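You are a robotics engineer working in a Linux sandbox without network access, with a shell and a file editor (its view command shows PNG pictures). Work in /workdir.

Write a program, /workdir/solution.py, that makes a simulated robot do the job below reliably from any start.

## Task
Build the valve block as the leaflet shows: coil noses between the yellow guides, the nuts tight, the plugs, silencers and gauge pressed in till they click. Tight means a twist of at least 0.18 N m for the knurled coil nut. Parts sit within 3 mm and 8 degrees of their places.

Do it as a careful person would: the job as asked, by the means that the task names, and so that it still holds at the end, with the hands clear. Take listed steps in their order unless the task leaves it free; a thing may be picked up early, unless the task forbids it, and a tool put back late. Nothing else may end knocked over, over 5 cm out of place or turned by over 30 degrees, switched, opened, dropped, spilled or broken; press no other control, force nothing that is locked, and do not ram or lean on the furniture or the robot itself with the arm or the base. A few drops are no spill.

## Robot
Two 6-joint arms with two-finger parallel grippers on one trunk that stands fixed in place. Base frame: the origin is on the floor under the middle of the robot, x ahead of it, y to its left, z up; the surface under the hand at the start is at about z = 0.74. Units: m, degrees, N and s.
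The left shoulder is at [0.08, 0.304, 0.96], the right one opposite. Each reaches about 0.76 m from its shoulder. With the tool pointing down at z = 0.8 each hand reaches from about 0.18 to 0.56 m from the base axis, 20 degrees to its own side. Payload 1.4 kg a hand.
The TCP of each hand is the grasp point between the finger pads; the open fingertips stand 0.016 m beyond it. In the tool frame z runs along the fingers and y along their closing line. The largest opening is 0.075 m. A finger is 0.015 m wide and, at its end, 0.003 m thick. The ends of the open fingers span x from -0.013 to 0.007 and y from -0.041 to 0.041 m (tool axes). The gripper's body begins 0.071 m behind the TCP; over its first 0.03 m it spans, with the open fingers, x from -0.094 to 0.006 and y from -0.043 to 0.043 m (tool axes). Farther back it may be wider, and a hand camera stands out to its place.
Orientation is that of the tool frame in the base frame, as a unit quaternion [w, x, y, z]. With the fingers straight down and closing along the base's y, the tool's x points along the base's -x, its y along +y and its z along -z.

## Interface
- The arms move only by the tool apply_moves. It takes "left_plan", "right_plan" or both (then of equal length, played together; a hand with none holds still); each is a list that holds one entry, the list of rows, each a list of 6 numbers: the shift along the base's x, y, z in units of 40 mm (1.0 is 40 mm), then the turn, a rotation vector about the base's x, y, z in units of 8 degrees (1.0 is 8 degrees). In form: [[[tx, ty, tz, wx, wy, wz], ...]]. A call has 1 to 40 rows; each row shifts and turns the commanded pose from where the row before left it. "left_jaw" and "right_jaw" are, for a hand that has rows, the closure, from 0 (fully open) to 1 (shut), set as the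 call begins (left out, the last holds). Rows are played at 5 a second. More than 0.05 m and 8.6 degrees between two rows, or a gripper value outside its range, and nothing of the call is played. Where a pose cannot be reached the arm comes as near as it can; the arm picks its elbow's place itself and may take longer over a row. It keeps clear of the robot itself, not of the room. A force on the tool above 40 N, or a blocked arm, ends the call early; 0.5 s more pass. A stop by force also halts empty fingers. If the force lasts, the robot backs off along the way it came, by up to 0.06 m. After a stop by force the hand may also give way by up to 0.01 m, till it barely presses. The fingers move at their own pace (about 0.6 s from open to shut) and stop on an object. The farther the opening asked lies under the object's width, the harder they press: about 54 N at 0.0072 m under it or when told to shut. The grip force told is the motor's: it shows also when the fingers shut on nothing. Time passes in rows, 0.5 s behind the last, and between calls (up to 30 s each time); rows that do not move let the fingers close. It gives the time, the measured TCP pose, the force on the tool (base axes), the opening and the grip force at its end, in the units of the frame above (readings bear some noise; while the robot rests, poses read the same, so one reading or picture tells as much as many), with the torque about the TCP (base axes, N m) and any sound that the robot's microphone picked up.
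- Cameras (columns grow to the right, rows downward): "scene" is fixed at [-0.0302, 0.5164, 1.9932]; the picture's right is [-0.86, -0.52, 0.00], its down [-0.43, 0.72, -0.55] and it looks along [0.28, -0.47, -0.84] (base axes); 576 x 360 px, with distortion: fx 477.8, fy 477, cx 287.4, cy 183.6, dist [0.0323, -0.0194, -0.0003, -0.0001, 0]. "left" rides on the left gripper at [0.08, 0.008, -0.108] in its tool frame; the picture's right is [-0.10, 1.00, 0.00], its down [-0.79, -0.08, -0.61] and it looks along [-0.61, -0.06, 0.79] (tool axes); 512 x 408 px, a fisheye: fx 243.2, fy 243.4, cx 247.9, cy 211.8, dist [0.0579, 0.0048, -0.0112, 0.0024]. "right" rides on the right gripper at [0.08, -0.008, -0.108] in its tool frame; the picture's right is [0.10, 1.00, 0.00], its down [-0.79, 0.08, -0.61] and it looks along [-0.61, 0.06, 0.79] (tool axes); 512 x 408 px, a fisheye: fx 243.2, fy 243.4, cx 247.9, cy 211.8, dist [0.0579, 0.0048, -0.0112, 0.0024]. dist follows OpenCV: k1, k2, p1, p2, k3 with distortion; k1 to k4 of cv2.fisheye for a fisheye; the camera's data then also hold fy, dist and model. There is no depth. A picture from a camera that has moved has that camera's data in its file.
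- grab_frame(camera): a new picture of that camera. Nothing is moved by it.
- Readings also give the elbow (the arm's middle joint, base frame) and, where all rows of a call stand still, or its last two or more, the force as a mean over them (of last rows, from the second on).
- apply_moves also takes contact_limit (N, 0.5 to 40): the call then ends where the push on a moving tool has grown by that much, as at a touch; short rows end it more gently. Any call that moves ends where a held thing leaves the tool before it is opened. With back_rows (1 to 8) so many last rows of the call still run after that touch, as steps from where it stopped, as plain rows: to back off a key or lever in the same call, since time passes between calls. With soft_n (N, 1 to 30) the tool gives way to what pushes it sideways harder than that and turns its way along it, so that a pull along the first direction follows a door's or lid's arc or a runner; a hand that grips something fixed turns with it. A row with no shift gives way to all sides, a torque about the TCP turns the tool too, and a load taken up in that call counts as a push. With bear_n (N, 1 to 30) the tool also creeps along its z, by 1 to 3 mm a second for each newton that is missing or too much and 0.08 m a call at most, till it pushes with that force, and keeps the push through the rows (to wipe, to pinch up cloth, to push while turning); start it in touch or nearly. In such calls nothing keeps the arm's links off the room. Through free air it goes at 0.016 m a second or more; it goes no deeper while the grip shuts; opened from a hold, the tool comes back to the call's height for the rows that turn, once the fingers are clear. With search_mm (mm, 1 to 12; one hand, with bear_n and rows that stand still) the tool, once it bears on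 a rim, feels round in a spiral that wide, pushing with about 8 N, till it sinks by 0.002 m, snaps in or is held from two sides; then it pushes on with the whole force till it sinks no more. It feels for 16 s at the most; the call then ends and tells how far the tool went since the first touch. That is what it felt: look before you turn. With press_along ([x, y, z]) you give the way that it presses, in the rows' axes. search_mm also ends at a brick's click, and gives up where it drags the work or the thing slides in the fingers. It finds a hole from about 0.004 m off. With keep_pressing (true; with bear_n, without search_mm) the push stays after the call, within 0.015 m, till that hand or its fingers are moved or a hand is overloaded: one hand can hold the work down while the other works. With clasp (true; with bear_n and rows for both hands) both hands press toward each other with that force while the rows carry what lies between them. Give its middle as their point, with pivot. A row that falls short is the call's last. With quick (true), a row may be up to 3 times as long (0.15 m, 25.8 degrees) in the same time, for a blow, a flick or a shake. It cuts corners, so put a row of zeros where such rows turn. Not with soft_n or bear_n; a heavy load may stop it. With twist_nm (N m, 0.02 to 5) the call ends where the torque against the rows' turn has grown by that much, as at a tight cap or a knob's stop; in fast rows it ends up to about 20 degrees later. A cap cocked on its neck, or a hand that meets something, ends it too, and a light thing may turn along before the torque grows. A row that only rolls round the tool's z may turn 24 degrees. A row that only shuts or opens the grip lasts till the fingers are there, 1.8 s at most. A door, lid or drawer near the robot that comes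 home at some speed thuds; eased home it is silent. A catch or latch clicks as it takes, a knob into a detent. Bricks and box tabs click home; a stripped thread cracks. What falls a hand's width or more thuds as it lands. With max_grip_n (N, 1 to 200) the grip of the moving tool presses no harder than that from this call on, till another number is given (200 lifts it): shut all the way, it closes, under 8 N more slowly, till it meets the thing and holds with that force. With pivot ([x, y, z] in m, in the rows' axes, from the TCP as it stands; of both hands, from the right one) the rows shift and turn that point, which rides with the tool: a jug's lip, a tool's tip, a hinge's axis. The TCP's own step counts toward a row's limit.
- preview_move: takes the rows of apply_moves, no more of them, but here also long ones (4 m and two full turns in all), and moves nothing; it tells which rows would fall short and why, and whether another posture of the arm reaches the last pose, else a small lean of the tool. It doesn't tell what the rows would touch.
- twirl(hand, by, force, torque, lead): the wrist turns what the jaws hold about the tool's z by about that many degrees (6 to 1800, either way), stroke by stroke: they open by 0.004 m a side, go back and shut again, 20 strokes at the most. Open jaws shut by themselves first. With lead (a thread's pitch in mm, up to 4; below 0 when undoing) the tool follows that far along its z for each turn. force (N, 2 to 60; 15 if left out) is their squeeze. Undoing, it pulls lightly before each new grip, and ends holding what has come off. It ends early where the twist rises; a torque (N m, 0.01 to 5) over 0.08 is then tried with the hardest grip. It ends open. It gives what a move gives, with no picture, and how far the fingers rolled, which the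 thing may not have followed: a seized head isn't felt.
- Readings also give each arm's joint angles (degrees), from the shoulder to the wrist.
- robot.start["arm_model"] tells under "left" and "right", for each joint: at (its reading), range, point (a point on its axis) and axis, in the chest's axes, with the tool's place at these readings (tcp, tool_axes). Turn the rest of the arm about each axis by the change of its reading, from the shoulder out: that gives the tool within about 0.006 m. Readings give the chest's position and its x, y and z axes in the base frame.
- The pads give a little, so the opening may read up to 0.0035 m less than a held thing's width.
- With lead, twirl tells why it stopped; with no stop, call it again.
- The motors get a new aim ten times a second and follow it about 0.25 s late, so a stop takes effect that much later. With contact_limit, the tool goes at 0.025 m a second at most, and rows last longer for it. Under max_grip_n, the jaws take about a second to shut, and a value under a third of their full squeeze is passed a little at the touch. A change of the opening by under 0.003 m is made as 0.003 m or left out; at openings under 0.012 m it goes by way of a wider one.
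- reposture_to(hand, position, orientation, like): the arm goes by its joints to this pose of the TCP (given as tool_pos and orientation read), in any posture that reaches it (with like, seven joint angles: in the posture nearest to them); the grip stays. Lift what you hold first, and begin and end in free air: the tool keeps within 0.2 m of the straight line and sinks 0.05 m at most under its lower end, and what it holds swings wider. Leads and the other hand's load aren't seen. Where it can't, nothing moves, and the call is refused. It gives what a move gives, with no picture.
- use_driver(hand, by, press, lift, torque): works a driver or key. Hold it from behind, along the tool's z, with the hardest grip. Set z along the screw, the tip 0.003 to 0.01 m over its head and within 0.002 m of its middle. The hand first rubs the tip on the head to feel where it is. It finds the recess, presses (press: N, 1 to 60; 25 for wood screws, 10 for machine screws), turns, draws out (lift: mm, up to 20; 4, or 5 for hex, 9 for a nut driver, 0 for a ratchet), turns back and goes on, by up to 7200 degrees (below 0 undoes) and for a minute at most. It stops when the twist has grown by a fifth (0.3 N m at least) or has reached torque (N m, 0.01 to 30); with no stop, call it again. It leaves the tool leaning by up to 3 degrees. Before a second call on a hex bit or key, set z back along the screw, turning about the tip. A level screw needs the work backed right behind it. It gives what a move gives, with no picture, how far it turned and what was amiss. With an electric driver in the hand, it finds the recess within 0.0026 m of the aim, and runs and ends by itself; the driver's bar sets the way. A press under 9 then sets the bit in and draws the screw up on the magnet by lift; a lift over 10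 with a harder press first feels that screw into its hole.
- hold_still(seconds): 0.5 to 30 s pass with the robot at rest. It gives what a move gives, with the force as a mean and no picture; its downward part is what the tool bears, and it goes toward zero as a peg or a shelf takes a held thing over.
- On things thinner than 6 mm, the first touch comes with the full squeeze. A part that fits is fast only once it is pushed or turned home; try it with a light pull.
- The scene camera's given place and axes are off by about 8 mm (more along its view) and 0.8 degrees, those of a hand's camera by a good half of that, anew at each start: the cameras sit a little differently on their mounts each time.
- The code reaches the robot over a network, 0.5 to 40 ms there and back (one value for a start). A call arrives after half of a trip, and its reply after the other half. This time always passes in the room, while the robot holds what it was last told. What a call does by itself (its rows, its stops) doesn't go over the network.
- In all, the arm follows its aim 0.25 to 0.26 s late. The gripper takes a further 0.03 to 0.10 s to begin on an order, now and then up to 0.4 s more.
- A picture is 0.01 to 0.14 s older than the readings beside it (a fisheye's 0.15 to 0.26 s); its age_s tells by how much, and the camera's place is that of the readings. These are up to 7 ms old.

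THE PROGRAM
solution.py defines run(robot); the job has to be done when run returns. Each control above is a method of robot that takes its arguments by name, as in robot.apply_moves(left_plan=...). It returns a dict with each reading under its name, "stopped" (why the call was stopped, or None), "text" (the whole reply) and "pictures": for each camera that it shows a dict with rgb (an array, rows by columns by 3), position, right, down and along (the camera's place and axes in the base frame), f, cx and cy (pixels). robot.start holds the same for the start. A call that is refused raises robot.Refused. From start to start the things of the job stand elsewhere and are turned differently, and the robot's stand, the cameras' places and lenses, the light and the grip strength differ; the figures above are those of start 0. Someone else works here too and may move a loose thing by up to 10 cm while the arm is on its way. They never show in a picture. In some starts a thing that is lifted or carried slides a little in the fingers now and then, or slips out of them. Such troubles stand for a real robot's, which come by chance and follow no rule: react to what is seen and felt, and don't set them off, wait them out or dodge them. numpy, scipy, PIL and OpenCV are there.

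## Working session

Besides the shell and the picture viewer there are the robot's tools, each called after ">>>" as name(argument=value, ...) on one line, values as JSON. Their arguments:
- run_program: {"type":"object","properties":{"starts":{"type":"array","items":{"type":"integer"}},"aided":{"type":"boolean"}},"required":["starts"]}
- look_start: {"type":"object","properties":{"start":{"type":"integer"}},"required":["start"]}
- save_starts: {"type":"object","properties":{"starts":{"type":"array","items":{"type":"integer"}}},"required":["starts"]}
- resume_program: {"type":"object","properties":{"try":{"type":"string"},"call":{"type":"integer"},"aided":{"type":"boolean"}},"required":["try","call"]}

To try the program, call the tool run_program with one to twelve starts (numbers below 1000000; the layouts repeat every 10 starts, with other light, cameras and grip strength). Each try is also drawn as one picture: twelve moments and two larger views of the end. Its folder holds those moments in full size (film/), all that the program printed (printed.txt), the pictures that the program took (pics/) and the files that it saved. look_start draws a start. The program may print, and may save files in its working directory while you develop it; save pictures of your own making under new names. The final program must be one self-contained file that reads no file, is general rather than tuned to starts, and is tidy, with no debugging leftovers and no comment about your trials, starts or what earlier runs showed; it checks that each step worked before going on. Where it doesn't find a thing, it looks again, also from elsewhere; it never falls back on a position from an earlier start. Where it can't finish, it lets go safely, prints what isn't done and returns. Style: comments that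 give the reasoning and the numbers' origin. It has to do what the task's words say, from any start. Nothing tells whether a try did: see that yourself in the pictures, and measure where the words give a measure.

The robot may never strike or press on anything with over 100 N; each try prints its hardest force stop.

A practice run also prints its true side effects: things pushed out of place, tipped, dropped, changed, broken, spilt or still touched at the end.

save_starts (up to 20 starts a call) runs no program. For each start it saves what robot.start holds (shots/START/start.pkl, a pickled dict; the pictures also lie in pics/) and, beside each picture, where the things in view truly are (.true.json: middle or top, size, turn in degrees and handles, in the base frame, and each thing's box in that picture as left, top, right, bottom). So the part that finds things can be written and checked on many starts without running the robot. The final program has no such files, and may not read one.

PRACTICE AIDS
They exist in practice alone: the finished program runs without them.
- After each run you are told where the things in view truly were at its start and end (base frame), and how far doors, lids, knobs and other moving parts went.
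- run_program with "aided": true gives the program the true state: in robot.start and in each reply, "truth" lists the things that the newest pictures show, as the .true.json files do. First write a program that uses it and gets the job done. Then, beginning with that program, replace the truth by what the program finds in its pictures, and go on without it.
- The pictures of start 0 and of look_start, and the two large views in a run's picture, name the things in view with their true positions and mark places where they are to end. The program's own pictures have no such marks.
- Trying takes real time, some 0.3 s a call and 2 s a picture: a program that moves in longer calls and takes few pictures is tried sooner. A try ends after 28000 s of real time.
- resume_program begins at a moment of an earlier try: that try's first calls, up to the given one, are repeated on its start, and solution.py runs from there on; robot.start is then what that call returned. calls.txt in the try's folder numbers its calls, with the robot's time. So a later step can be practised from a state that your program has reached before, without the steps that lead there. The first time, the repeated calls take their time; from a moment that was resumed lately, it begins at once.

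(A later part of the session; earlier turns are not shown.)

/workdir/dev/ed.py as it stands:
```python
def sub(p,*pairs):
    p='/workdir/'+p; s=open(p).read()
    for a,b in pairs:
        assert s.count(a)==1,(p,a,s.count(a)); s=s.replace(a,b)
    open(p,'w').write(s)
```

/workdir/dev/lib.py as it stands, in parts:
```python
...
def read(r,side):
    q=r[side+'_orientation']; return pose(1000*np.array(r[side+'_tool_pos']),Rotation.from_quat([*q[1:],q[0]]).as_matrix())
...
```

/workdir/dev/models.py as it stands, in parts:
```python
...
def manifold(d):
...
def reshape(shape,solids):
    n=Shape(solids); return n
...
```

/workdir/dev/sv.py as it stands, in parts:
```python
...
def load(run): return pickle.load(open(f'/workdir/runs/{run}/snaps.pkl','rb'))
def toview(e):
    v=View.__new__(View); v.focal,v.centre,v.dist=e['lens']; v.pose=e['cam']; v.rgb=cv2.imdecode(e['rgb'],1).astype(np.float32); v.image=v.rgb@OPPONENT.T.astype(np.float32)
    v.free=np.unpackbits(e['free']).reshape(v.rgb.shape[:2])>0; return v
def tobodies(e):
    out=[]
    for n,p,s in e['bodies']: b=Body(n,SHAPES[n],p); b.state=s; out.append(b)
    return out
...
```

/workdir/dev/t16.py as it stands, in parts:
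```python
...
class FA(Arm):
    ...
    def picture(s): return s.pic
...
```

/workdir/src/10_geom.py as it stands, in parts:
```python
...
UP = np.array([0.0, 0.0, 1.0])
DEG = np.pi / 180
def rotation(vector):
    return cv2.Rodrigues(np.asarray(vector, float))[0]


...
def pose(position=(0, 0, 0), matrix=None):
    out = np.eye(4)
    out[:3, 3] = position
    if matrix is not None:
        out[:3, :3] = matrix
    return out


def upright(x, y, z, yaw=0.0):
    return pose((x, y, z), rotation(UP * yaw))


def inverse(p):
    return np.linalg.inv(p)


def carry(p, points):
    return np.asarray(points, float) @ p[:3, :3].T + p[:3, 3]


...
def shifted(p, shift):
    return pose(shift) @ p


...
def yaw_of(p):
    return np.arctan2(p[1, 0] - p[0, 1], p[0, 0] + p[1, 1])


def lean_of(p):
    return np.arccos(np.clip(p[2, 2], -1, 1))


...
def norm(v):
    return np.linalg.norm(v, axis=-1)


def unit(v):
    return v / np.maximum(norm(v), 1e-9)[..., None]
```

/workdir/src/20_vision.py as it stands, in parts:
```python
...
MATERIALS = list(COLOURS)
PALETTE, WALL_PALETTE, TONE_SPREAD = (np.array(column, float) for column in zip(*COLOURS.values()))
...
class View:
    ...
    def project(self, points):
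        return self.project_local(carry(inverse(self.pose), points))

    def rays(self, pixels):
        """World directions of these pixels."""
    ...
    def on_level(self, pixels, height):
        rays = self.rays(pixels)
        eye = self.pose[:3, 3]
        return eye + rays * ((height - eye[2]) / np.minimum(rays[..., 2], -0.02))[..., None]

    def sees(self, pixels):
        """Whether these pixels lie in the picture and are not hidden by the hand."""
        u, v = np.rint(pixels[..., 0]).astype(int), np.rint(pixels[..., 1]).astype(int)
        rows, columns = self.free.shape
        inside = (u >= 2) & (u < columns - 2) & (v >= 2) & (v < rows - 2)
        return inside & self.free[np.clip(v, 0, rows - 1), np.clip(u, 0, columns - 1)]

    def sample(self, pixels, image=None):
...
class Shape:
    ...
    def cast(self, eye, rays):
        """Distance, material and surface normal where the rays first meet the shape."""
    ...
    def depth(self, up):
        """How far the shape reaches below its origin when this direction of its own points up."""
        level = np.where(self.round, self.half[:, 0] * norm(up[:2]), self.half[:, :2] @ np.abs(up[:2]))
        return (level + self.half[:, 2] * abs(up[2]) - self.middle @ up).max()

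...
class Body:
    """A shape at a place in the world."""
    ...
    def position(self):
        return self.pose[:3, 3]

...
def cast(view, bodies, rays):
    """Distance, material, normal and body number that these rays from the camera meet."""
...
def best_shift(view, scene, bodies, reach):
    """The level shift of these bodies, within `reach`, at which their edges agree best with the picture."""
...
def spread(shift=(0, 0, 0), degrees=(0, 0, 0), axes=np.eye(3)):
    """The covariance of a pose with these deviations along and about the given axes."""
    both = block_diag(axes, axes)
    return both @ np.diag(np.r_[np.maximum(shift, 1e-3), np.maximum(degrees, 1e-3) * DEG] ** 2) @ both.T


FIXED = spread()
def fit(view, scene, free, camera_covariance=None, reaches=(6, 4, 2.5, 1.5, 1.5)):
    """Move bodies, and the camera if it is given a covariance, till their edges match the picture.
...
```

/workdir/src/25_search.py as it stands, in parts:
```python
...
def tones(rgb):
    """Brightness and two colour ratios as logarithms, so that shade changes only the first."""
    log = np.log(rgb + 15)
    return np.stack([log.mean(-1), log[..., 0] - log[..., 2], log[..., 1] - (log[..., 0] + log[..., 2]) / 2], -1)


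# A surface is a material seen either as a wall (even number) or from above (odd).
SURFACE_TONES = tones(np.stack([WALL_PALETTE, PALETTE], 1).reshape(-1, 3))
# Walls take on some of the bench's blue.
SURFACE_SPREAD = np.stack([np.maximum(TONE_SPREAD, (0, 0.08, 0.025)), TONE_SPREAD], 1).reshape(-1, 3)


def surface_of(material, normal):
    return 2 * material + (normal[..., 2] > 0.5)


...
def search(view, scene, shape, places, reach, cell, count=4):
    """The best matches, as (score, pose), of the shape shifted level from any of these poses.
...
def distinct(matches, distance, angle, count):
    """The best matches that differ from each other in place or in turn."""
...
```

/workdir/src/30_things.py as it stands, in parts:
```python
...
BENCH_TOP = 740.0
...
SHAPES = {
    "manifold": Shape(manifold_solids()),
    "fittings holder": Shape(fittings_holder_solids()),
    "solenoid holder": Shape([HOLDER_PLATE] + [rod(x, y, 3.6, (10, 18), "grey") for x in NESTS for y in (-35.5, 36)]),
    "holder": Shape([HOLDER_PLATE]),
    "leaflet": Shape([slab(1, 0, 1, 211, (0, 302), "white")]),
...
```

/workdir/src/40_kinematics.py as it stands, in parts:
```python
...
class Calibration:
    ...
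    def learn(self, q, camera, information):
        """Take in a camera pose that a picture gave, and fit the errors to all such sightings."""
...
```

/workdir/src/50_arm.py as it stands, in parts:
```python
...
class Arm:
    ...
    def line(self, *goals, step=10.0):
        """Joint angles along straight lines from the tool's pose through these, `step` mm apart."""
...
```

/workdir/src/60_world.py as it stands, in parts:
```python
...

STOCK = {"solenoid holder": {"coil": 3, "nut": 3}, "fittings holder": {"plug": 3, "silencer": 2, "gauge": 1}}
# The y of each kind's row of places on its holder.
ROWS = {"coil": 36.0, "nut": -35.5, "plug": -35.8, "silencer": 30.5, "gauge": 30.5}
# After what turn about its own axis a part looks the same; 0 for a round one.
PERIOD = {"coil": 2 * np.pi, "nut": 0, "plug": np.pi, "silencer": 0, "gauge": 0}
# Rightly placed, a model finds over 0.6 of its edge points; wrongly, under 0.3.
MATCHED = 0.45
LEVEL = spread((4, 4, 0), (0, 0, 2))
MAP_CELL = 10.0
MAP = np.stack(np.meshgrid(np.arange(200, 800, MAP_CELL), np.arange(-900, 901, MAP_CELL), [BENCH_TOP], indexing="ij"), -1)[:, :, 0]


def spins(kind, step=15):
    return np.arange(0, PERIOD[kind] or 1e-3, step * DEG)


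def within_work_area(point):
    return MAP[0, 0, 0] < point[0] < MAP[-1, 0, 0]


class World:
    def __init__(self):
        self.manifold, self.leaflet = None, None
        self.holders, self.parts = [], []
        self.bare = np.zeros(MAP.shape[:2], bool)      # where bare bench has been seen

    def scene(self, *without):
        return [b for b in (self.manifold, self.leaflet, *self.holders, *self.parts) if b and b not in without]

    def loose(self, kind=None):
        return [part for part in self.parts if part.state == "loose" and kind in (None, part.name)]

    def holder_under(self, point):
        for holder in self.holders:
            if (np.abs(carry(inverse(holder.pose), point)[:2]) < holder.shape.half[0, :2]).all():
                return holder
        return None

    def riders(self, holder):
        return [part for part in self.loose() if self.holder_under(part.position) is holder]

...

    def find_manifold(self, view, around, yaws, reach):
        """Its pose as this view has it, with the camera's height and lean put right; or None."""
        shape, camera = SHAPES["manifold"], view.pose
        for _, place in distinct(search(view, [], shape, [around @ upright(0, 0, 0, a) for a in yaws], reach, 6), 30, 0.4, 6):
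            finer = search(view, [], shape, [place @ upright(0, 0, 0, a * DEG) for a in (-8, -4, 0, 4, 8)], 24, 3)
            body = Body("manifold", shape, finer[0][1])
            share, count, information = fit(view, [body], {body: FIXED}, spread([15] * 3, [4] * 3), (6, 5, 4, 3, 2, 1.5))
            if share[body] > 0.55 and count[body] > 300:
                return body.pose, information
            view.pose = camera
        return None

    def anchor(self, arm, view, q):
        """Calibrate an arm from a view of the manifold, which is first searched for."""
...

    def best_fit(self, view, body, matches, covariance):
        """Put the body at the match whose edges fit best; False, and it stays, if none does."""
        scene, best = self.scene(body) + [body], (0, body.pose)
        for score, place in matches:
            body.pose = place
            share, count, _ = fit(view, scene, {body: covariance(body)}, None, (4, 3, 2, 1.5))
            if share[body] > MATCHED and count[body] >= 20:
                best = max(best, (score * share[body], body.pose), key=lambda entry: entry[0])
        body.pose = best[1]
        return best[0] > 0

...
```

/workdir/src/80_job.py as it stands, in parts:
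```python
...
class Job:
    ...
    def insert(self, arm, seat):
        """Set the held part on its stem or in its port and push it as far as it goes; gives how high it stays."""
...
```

```bash
cd /workdir/dev; cat > t27.py <<'E'
from sv import *
import collections
D=collections.defaultdict(list)
for run in ['008_start10','008_start18','009_start12','009_start16','010_start13','010_start15','010_start19']:
    for e in load(run)[:14]:
        v=toview(e); B=tobodies(e)
        px=np.stack(np.meshgrid(np.arange(6,506,3),np.arange(6,402,3)),-1).reshape(-1,2).astype(float); px=px[v.sees(px)]
        cs=[cast(v,B,v.rays(px+o)) for o in((0,0),(2,0),(-2,0),(0,2),(0,-2))]
        s=[surface_of(c[1],c[2])+100*(c[3]+1) for c in cs]; ok=np.all([x==s[0] for x in s],0)
        g=v.on_level(px,740); ok&=(cs[0][3]>=0)|((g[:,0]>300)&(g[:,0]<620)&(abs(g[:,1]-B[0].position[1])<400))
        t=tones(v.sample(px,v.rgb))
        for k in np.unique(s[0][ok]):
            m=ok&(s[0]==k)
            if m.sum()>=4: D[(k%100,B[k//100-1].name if k>=100 else '')].append(np.median(t[m],0))
for (k,n),x in sorted(D.items()):
    x=np.array(x)
    if len(x)>8: print(f"{MATERIALS[k//2]:7s}{'wall top'.split()[k%2]:5s}{n:16s}{len(x):4d}",'model',SURFACE_TONES[k],SURFACE_SPREAD[k],'med',np.median(x,0),'5%',np.percentile(x,5,0),'95%',np.percentile(x,95,0))
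E
OMP_NUM_THREADS=1 python3 t27.py | sed -E 's/ +/ /g'
```

```text
bench top 78 model [ 5.05 -0.44 0.04] [0.22 0.04 0.02] med [ 4.93 -0.44 0.04] 5% [ 4.75 -0.46 0.04] 95% [ 5.05 -0.44 0.05]
alu wall manifold 72 model [ 4.53 -0.13 0.02] [0.25 0.08 0.03] med [ 4.42 -0.15 0.03] 5% [ 4.16 -0.33 0.02] 95% [ 4.77 -0.07 0.04]
alu top manifold 67 model [ 5.07 -0.06 0. ] [0.25 0.04 0.02] med [ 5.02 -0.07 0.01] 5% [ 4.76 -0.1 0. ] 95% [ 5.29 -0.05 0.02]
steel wall manifold 60 model [ 4.45 -0.12 0.02] [0.3 0.08 0.03] med [ 4.34 -0.11 0.03] 5% [ 4.2 -0.2 0.02] 95% [ 4.56 -0.05 0.05]
steel top manifold 26 model [ 4.83 -0.11 0.03] [0.3 0.06 0.02] med [ 4.7 -0.11 0.03] 5% [ 4.57 -0.18 0.01] 95% [ 5. -0.08 0.04]
plate wall manifold 35 model [ 4.16 -0.39 0.03] [0.22 0.08 0.03] med [ 3.91 -0.4 0.04] 5% [ 3.74 -0.43 0.02] 95% [ 4.17 -0.25 0.04]
plate top manifold 67 model [ 4.44 -0.11 0.01] [0.22 0.04 0.02] med [ 4.34 -0.11 0. ] 5% [ 4.03 -0.14 -0. ] 95% [ 4.61 -0.09 0.03]
grey wall coil 60 model [ 4.35 -0.19 0.02] [0.22 0.08 0.03] med [ 4.15 -0.09 0.02] 5% [ 4. -0.12 0.01] 95% [ 4.33 -0.04 0.06]
grey wall fittings holder 32 model [ 4.35 -0.19 0.02] [0.22 0.08 0.03] med [ 3.98 -0.19 0.02] 5% [ 3.62 -0.24 0.01] 95% [ 4.23 -0.14 0.04]
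grey wall manifold 22 model [ 4.35 -0.19 0.02] [0.22 0.08 0.03] med [ 4.22 -0.24 0.03] 5% [ 4.03 -0.29 0.02] 95% [ 4.48 -0.13 0.04]
grey wall solenoid holder 38 model [ 4.35 -0.19 0.02] [0.22 0.08 0.03] med [ 4.12 -0.28 0.02] 5% [ 3.91 -0.35 0.01] 95% [ 4.27 -0.16 0.03]
grey top coil 19 model [ 4.88 -0.11 -0. ] [0.22 0.04 0.02] med [ 4.2 -0.14 0.01] 5% [ 3.79 -0.15 0. ] 95% [ 4.99 -0.12 0.04]
grey top fittings holder 32 model [ 4.88 -0.11 -0. ] [0.22 0.04 0.02] med [ 4.6 -0.13 0.01] 5% [ 4.34 -0.15 -0. ] 95% [ 4.82 -0.12 0.01]
grey top holder 19 model [ 4.88 -0.11 -0. ] [0.22 0.04 0.02] med [ 4.62 -0.12 0. ] 5% [ 4.5 -0.14 -0.01] 95% [ 4.79 -0.1 0.01]
grey top manifold 58 model [ 4.88 -0.11 -0. ] [0.22 0.04 0.02] med [ 4.67 -0.11 0. ] 5% [ 4.42 -0.16 -0. ] 95% [ 5.07 -0.09 0.01]
grey top solenoid holder 45 model [ 4.88 -0.11 -0. ] [0.22 0.04 0.02] med [ 4.86 -0.14 0. ] 5% [ 4.47 -0.14 -0. ] 95% [ 5. -0.11 0.01]
black wall coil 37 model [ 3.57 -0.14 0.02] [0.22 0.08 0.03] med [ 3.38 -0.13 0.02] 5% [ 3.19 -0.17 0. ] 95% [ 3.83 -0.08 0.04]
black wall gauge 27 model [ 3.57 -0.14 0.02] [0.22 0.08 0.03] med [ 3.56 -0.16 0.02] 5% [ 3.16 -0.21 0. ] 95% [ 3.69 -0.14 0.03]
black wall manifold 48 model [ 3.57 -0.14 0.02] [0.22 0.08 0.03] med [ 3.3 -0.09 0.01] 5% [ 3.02 -0.15 0. ] 95% [ 3.56 -0.07 0.02]
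black top coil 21 model [ 4.19 -0.09 0. ] [0.22 0.05 0.02] med [ 3.92 -0.12 0.02] 5% [ 3.56 -0.14 0. ] 95% [ 4.26 -0.05 0.04]
black top manifold 37 model [ 4.19 -0.09 0. ] [0.22 0.05 0.02] med [ 4.2 -0.08 -0.01] 5% [ 3.59 -0.09 -0.01] 95% [ 4.42 -0.06 0.02]
hole top coil 13 model [3.12 0.04 0.02] [0.3 0.35 0.1 ] med [2.75 0. 0. ] 5% [ 2.72 -0.07 -0.01] 95% [3.33 0. 0.03]
hole top manifold 36 model [3.12 0.04 0.02] [0.3 0.35 0.1 ] med [3.7 0.33 0.1 ] 5% [ 3.05 -0.06 0.02] 95% [3.93 0.45 0.14]
hole top nut 13 model [3.12 0.04 0.02] [0.3 0.35 0.1 ] med [3.31 0.67 0.2 ] 5% [2.98 0.39 0.09] 95% [3.59 0.96 0.28]
yellow wall manifold 42 model [4.26 0.66 0.25] [0.28 0.2 0.07] med [4.01 0.86 0.33] 5% [3.75 0.58 0.21] 95% [4.41 1.08 0.43]
yellow wall nut 49 model [4.26 0.66 0.25] [0.28 0.2 0.07] med [4.19 0.56 0.25] 5% [3.97 0.42 0.2 ] 95% [4.37 0.68 0.27]
yellow top manifold 29 model [4.9 0.75 0.23] [0.28 0.2 0.07] med [4.59 1.03 0.38] 5% [4.3 0.29 0.12] 95% [4.96 1.27 0.47]
yellow top nut 13 model [4.9 0.75 0.23] [0.28 0.2 0.07] med [4.83 0.73 0.24] 5% [4.2 0.63 0.21] 95% [5.02 0.85 0.26]
brass wall manifold 57 model [4.1 0.52 0.18] [0.28 0.25 0.08] med [3.98 0.59 0.23] 5% [3.66 0.47 0.15] 95% [4.21 0.71 0.27]
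blue wall silencer 9 model [ 3.87 -0.91 -0.06] [0.28 0.2 0.03] med [ 3.64 -0.94 -0.06] 5% [ 3.45 -1.06 -0.1 ] 95% [ 4.25 -0.46 -0.01]
orange wall plug 103 model [4.29 1. 0. ] [0.22 0.22 0.06] med [4. 1.04 0.03] 5% [ 3.61 0.76 -0.04] 95% [4.3 1.26 0.13]
orange top plug 101 model [4.77 1.14 0.03] [0.22 0.22 0.06] med [4.48 1.07 0.03] 5% [ 3.55 0.38 -0.06] 95% [4.77 1.42 0.13]
white wall leaflet 75 model [ 4.97 -0.08 0.03] [0.22 0.08 0.03] med [ 5.2 -0.03 0.02] 5% [ 5.08 -0.07 0.01] 95% [ 5.31 -0.01 0.02]
white wall silencer 54 model [ 4.97 -0.08 0.03] [0.22 0.08 0.03] med [ 4.64 -0.07 0.04] 5% [ 4.3 -0.13 0.03] 95% [ 4.89 -0.04 0.06]
white top gauge 28 model [ 5.38 -0.04 0.01] [0.22 0.04 0.02] med [ 5.32 -0.06 0.01] 5% [ 4.84 -0.08 0. ] 95% [ 5.43 -0.03 0.03]
white top silencer 28 model [ 5.38 -0.04 0.01] [0.22 0.04 0.02] med [ 5.05 -0.03 0.02] 5% [ 4.01 -0.1 0.01] 95% [5.4 0. 0.05]
label wall coil 35 model [ 4.51 -0.1 0.02] [0.3 0.08 0.03] med [ 4.43 -0.09 0.01] 5% [ 4.07 -0.11 0. ] 95% [4.62 0.28 0.13]
```

```bash
cd /workdir; cat dev/t16.py; cat > /tmp/e2.py <<'E'
import sys; sys.path.insert(0,'/workdir/dev')
from ed import sub
sub('src/25_search.py',
('''SURFACE_TONES = tones(np.stack([WALL_PALETTE, PALETTE], 1).reshape(-1, 3))
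# Walls take on some of the bench's blue.
SURFACE_SPREAD = np.stack([np.maximum(TONE_SPREAD, (0, 0.08, 0.025)), TONE_SPREAD], 1).reshape(-1, 3)
''','''# The hand's shadow takes up to 0.3 off the brightness, and walls take on some of the bench's blue.
SURFACE_TONES = tones(np.stack([WALL_PALETTE, PALETTE], 1).reshape(-1, 3)) - (0.15, 0, 0)
SURFACE_SPREAD = np.stack([np.maximum(TONE_SPREAD, (0.3, 0.08, 0.025)), np.maximum(TONE_SPREAD, (0.3, 0, 0))], 1).reshape(-1, 3)
'''))
s=open('src/60_world.py').read()
head=s[:s.index('STOCK =')]
mid=s[s.index('    def find_manifold'):s.index('    def best_fit')]
new=head+'''STOCK = {"solenoid holder": {"coil": 3, "nut": 3}, "fittings holder": {"plug": 3, "silencer": 2, "gauge": 1}}
# The y of each kind's row of places on its holder.
ROWS = {"coil": 36.0, "nut": -35.5, "plug": -35.8, "silencer": 30.5, "gauge": 30.5}
# After what turn about its own axis a part looks the same; 0 for a round one.
PERIOD = {"coil": 2 * np.pi, "nut": 0, "plug": np.pi, "silencer": 0, "gauge": 0}
# The ways a part can come to rest, as turns (degrees) from upright about its own x and y.
# The nut and the gauge can also lean on their rim and their shank.
RESTS = {kind: [pose(matrix=rotation(np.r_[turn, 0] * DEG)) for turn in [(0, 0), *turns, (0, 180)]] for kind, turns in {
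    "coil": [(0, 90), (0, -90), (-90, 0), (90, 0)], "nut": [(0, 38), (0, 90)], "plug": [(0, 90), (90, 0)],
    "silencer": [(0, 90)], "gauge": [(0, 60), (0, 90)]}.items()}
# Heights of the level faces that a part can rest on: valves, block, its ends, plates and bench.
FLOORS = BENCH_TOP + np.array([62.7, 41, 32.5, 10, 0])
# Rightly placed, a model finds over 0.6 of its edge points; wrongly, under 0.3, or half
# where one corner of a holder fits.
MATCHED, HOLDER_MATCHED = 0.45, 0.55
LEVEL = spread((4, 4, 0), (0, 0, 2))
MAP_CELL = 10.0
MAP = np.stack(np.meshgrid(np.arange(200, 800, MAP_CELL), np.arange(-900, 901, MAP_CELL), [BENCH_TOP], indexing="ij"), -1)[:, :, 0]


def attitudes(kind, rests, step):
    """The part in each of these rests and at every turn that looks different, its middle at the origin."""
    shape, found = SHAPES[kind], []
    for rest in rests:
        period = PERIOD[kind] if abs(rest[2, 2]) > 0.99 else 2 * np.pi
        found += [upright(0, 0, 0, a) @ rest @ pose(-UP * shape.height / 2) for a in np.arange(0, period or 1e-3, step * DEG)]
    return found


def at_level(shape, place, level):
    """The pose, raised or lowered till the shape's lowest point is at this height."""
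    return shifted(place, UP * (level + shape.depth(place[2, :3]) - place[2, 3]))


def within_work_area(point):
    return MAP[0, 0, 0] < point[0] < MAP[-1, 0, 0]


class World:
    def __init__(self):
        self.manifold, self.leaflet = None, None
        self.holders, self.parts = [], []
        self.bare = np.zeros(MAP.shape[:2], bool)      # where bare bench has been seen

    def scene(self, *without):
        return [b for b in (self.manifold, self.leaflet, *self.holders, *self.parts)
                if b and b not in without and b.state != "lost"]

    def loose(self, kind=None):
        return [part for part in self.parts if part.state == "loose" and kind in (None, part.name)]

    def holder_under(self, point):
        """No part is so slim that it could stand on the bench within 4 mm of a holder."""
        for holder in self.holders:
            if (np.abs(carry(inverse(holder.pose), point)[:2]) < holder.shape.half[0, :2] + 4).all():
                return holder
        return None

    def riders(self, holder):
        return [part for part in self.loose() if self.holder_under(part.middle) is holder]

    def floor_at(self, point):
        shape, spot = self.manifold.shape, carry(inverse(self.manifold.pose), point)
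        under = (np.abs(spot - shape.middle) < shape.half)[:, :2].all(1) & (shape.half[:, :2].min(1) > 12)
        return BENCH_TOP + max([10 * bool(self.holder_under(point)), *shape.high[under, 2]])

'''+mid+'''    def best_fit(self, view, body, matches, covariance, enough):
        """Put the body at the match whose edges fit best; False, and it stays, if none fits well enough."""
        scene, best = self.scene(body) + [body], (0, body.pose)
        for weight, place in matches:
            body.pose = place
            share, count, _ = fit(view, scene, {body: covariance(body)}, None, (4, 3, 2, 1.5))
            if share[body] > enough and count[body] >= 20:
                best = max(best, (weight * share[body], body.pose), key=lambda entry: entry[0])
        body.pose = best[1]
        return best[0] > 0

    def find_holder(self, view, holder, around, yaws, reach):
        """Its grey changes much with the light, so its colour only proposes places and the edges decide."""
        matches = search(view, self.scene(holder, *self.parts), holder.shape,
                         [around @ upright(0, 0, 0, a) for a in yaws], reach, 4)
        # The grey rail along the bench's back looks much like a holder.
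        matches = [(score, place) for score, place in matches if score > 1500 and within_work_area(place[:3, 3])]
        start = holder.pose
        if not self.best_fit(view, holder, [(score ** 0.2, place) for score, place in distinct(matches, 20, 0.3, 5)],
                             lambda body: spread((15, 15, 3), (1, 1, 5)), HOLDER_MATCHED):
            return False
        found, holder.pose = holder.pose, start
        self.move_holder(holder, upright(*found[:2, 3], BENCH_TOP, yaw_of(found)))
        return True

    def find_holders(self, view):
        while len(self.holders) < len(STOCK):
            holder = Body("holder", SHAPES["holder"], np.eye(4))
            if not self.find_holder(view, holder, upright(500, view.pose[1, 3], BENCH_TOP), np.arange(0, 180, 7.5) * DEG, 380):
                break
            self.holders.append(holder)

    def put_to_rest(self, part):
        """Take out the lean and the height that one picture's errors gave a part."""
        if lean_of(part.pose) < 12 * DEG:
            part.pose = pose(part.middle, rotation(UP * yaw_of(part.pose))) @ pose(-UP * part.shape.height / 2)
            part.pose = at_level(part.shape, part.pose, self.floor_at(part.middle))

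    def resting(self, part):
        """How a part may differ from its resting pose: it may lean on a peg or a rim."""
        if lean_of(part.pose) < 12 * DEG:
            return spread((4, 4, 0.4), (3, 3, 8) if part.name == "nut" else (0.7, 0.7, 8), part.pose[:3, :3].T)
        return spread((4, 4, 1.5), (5, 5, 8), part.pose[:3, :3].T)

    def find_part(self, view, part, around, reach, fallen=False):
        """Search for a part within `reach` of a place; what is known to be there cannot be it."""
        scene, matches = self.scene(part), []
        turns = attitudes(part.name, RESTS[part.name], 20) if fallen else attitudes(part.name, RESTS[part.name][:1], 15)
        # The view of a tall thing changes with its place, so the area is searched in tiles.
        tiles = np.arange(-int(reach / 80 + 0.49), int(reach / 80 + 0.49) + 1) * 80
        for x, y in itertools.product(around[0] + tiles, around[1] + tiles):
            middle = np.array([x, y, self.floor_at((x, y, BENCH_TOP))])
            cell = max(1.2, norm(middle - view.pose[:3, 3]) / 240)
            places = [at_level(part.shape, shifted(turn, middle), middle[2]) for turn in turns]
            matches += search(view, scene, part.shape, places, min(reach, 44), cell, 2)
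        matches = [(score, self.grounded(view, part, place)) for score, place in sorted(matches, key=lambda m: -m[0])[:80]
                   if score > 0.5 * part.shape.radius * part.shape.height]
        others = [other.middle for other in self.scene(part) if other.name in PERIOD]
        matches = [(score, place) for score, place in matches if (fallen or place[2, 3] < BENCH_TOP + 12)
                   and all(norm(carry(place, UP * part.shape.height / 2) - other) > 13 for other in others)]
        return self.best_fit(view, part, distinct(matches, 6, 0.6, 10 if fallen else 4), self.resting, MATCHED)

    def grounded(self, view, part, place):
        """The pose, slid along the line of sight onto the first face that can bear it."""
        middle = carry(place, UP * part.shape.height / 2)
        sight = (middle - view.pose[:3, 3]) / (middle[2] - view.pose[2, 3])
        for level in FLOORS:
            slide = sight * (at_level(part.shape, place, level) - place)[2, 3]
            if self.floor_at(middle + slide) > level - 1:
                break
        return shifted(place, slide)

    def take_stock(self, view, holder):
        """Find the parts that are missing on and round a holder."""
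        for kinds in STOCK.values() if holder.name == "holder" else [STOCK[holder.name]]:
            for kind, count in kinds.items():
                while sum(part.name == kind for part in self.parts) < count:
                    part = Body(kind, SHAPES[kind], holder.pose)
                    if not self.find_part(view, part, holder.position, 110):
                        break
                    self.parts.append(part)

    def name_holder(self, holder):
        """Tell from the parts on a holder which one it is and which way round it stands."""
        on_it = self.riders(holder)
        if len(on_it) >= 3:
            holder.name = max(STOCK, key=lambda name: sum(part.name in STOCK[name] for part in on_it))
            holder.shape = SHAPES[holder.name]
            if sum(carry(inverse(holder.pose), part.position)[1] * ROWS[part.name] for part in on_it) < 0:
                holder.pose = holder.pose @ upright(0, 0, 0, np.pi)

    def in_view(self, view, body):
        return view.sees(view.project(carry(body.pose, body.shape.corners))).any()

    def move_holder(self, holder, place):
        """Move a holder, and with it the parts on it."""
        for part in self.riders(holder):
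            part.pose = place @ inverse(holder.pose) @ part.pose
        holder.pose = place

    def track(self, arm, view, covariance):
        """Fit the camera to the manifold and the holders; False if it shows none of them."""
        camera = view.pose
        for holder in self.holders:
            if self.in_view(view, holder):
                shift = best_shift(view, self.scene(), [holder, *self.riders(holder)], 16)
                self.move_holder(holder, shifted(holder.pose, shift))
        free = {holder: LEVEL for holder in self.holders if self.in_view(view, holder)} | {self.manifold: FIXED}
        for attempt in range(3):
            view.pose, start = camera, {body: body.pose for body in free}
            share, count, information = fit(view, self.scene(), free, covariance, (7, 5, 3, 2, 1.5))
            lost = [body for body in free if share[body] < MATCHED and count[body] > 0]
            fitted = {body: body.pose for body in free}
            for body in free:
                body.pose = start[body]
            if not lost:
                for holder in set(free) - {self.manifold}:
                    self.move_holder(holder, fitted[holder])
                arm.calibration.learn(arm.q, view.pose, information)
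                return sum(count.values()) > 25
            view.pose = camera
            for body in lost:
                if body is self.manifold:
                    if not attempt and count[body] > 300 and self.anchor(arm, view, arm.q):
                        camera = view.pose
                    else:
                        del free[body]
                elif attempt or count[body] < 60 or not self.find_holder(view, body, body.pose, np.arange(-40, 41, 8) * DEG, 130):
                    del free[body]
            if not free:
                break
        return False

    def check_parts(self, view):
        """Fit the loose parts in view; gives those that are still where they were."""
        near = [part for part in self.loose() if self.in_view(view, part) and norm(part.position - view.pose[:3, 3]) < 330]
        if not near:
            return []
        for part in near:
            self.put_to_rest(part)
        before = {part: part.pose for part in near}
        share, count, _ = fit(view, self.scene(), {part: self.resting(part) for part in near}, None, (5, 3, 2, 1.5))
        seen = [part for part in near if share[part] > MATCHED + 0.05 and count[part] >= 20]
        for part in set(near) - set(seen):
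            part.pose = before[part]
        return seen

    def check_grip(self, arm, view, level):
        """See how the held part lies between the pads; False if it does not show there.

        It can only slide in their plane and turn about the closing line.  One picture tells
        little along the line of sight, so it helps to know the `level` of its foot.  Without
        that, the grip is kept unless the part has clearly slid, which it does downward.
        """
        part, tool = arm.held, arm.tool
        ahead = unit(np.cross(tool[:3, 1], UP))
        axes = part.pose[:3, :3].T @ np.c_[ahead, tool[:3, 1], np.cross(ahead, tool[:3, 1])]
        if level is None:
            start, looseness = part.pose, spread((1.2, 0.3, 3), (0.3, 3, 0.5), axes)
            trials = ((0, 0), (0, 4), (0, -4), (0, 8), (4, 2), (-4, 2), (0, 12), (5, 8), (-5, 8))
        else:
            start, looseness = at_level(part.shape, part.pose, level), spread((3, 0.3, 0.2), (0.3, 1, 0.5), axes)
            trials = ((0, 0), (3, 0), (-3, 0), (6, 0), (-6, 0))
        best = (0, start)
        for forth, down in trials:
            part.pose = shifted(start, forth * ahead - down * UP)
            share, _, _ = fit(view, self.scene(), {part: looseness}, None, (4, 3, 2, 1.5))
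            best = max(best, (share[part] - 0.01 * np.hypot(forth, down), part.pose), key=lambda entry: entry[0])
            if best[0] > 0.6:
                break
        corners = [view.project(carry(place, part.shape.corners)) for place in (start, best[1])]
        if best[0] > MATCHED - 0.05 and (level is not None or norm(corners[0] - corners[1]).max() > 1.5):
            arm.grip = inverse(tool) @ best[1]
        part.pose = tool @ arm.grip
        return bool(best[0] > MATCHED - 0.05)

    def look(self, arm, level=None):
        """Take a picture and bring the world up to date; gives the view and the parts seen in it."""
        view, covariance = arm.view(arm.picture(), arm.q, arm.opening)
        self.track(arm, view, covariance)
        if not arm.held:
            return view, self.check_parts(view)
        arm.held.pose = arm.tool @ arm.grip
        return view, [arm.held] * self.check_grip(arm, view, level)
'''
open('src/60_world.py','w').write(new)
E
python3 /tmp/e2.py
```

```text
from lib import *
import sys
MO=pickle.load(open('dev/mounts.pkl','rb'))
class FA(Arm):
    def __init__(s,side,m): s.side=side; s.calibration=Calibration(SH[side],m); s.held=None; s.gain=None; s.opening=75
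    def picture(s): return s.pic
def report(W,T):
    M=[b for b in T if b.name=='manifold'][0]; X=M.pose@inverse(W.manifold.pose); out=[]
    for b in T:
        c=[p for p in W.scene() if p.name==b.name]
        if b is M: continue
        if not c: out.append(b.name+'?'); continue
        p=min(c,key=lambda p:norm(carry(X,p.position)-b.position)); d=difference(X@p.pose,b.pose); per=PERIOD.get(b.name,2*np.pi)
        a=abs(wrap(yaw_of(X@p.pose)-yaw_of(b.pose),per))/DEG if per else 0
        if norm(d[:3])>6 or a>8: out.append(f'{b.name} {norm(d[:3]):.0f}/{a:.0f}')
    return out
for s in map(int,sys.argv[1:]):
    S=snaps(f'006_start{s}'); T=truth_bodies([t for e in S for t in e['truth'] or []]); W=World(); t0=time.time()
    arms={k:FA(k,MO[s,k][1]) for k in SH}; shots=[]
    for i in(3,2,8,7):
        e=S[i]; a=arms[e['side']]; q=joints_for(SH[a.side],read(e['r'],a.side))
        if a.gain is None: a.gain=View(e['pic']).gain
        shots.append((a,e['pic'],q))
    views=[]
    for a,pic,q in shots:
        v,c=a.view(pic,q,75); ok=W.anchor(a,v,q); print(int(ok),end='')
        if ok or a.calibration.sightings: views.append(v); W.map_bench(v)
    t1=time.time(); W.find_leaflet(views); t2=time.time()
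    for v in views:
        while len(W.holders)<2:
            h=Body('holder',SHAPES['holder'],np.eye(4))
            if not W.find_holder(v,h,upright(500,0,740),np.arange(0,180,7.5)*DEG,520): break
            h.pose=upright(*h.position[:2],740,yaw_of(h.pose)); W.holders.append(h)
    t3=time.time()
    X=T[[b.name for b in T].index('manifold')].pose@inverse(W.manifold.pose)
    print('',s,'leaf',carry(X,W.leaflet.position)[:2].round(),W.bench_sides(),len(W.holders),end=' ')
    for i in(4,9,5,10):
        e=S[i]; a=arms[e['side']]; a.q=joints_for(SH[a.side],read(e['r'],a.side)); a.pic=e['pic']; a.calibration.local=np.eye(4)
        v,seen=W.look(a)
        if i in(4,9):
            h=min(W.holders,key=lambda h:norm(h.position-a.tool[:3,3])); W.take_stock(v,h); W.name_holder(h)
        if i in(9,10): print(len(W.parts),report(W,T),end=' ')
        print(len(seen),end=' ')
    print(np.diff([t0,t1,t2,t3,time.time()]).round(1))
```

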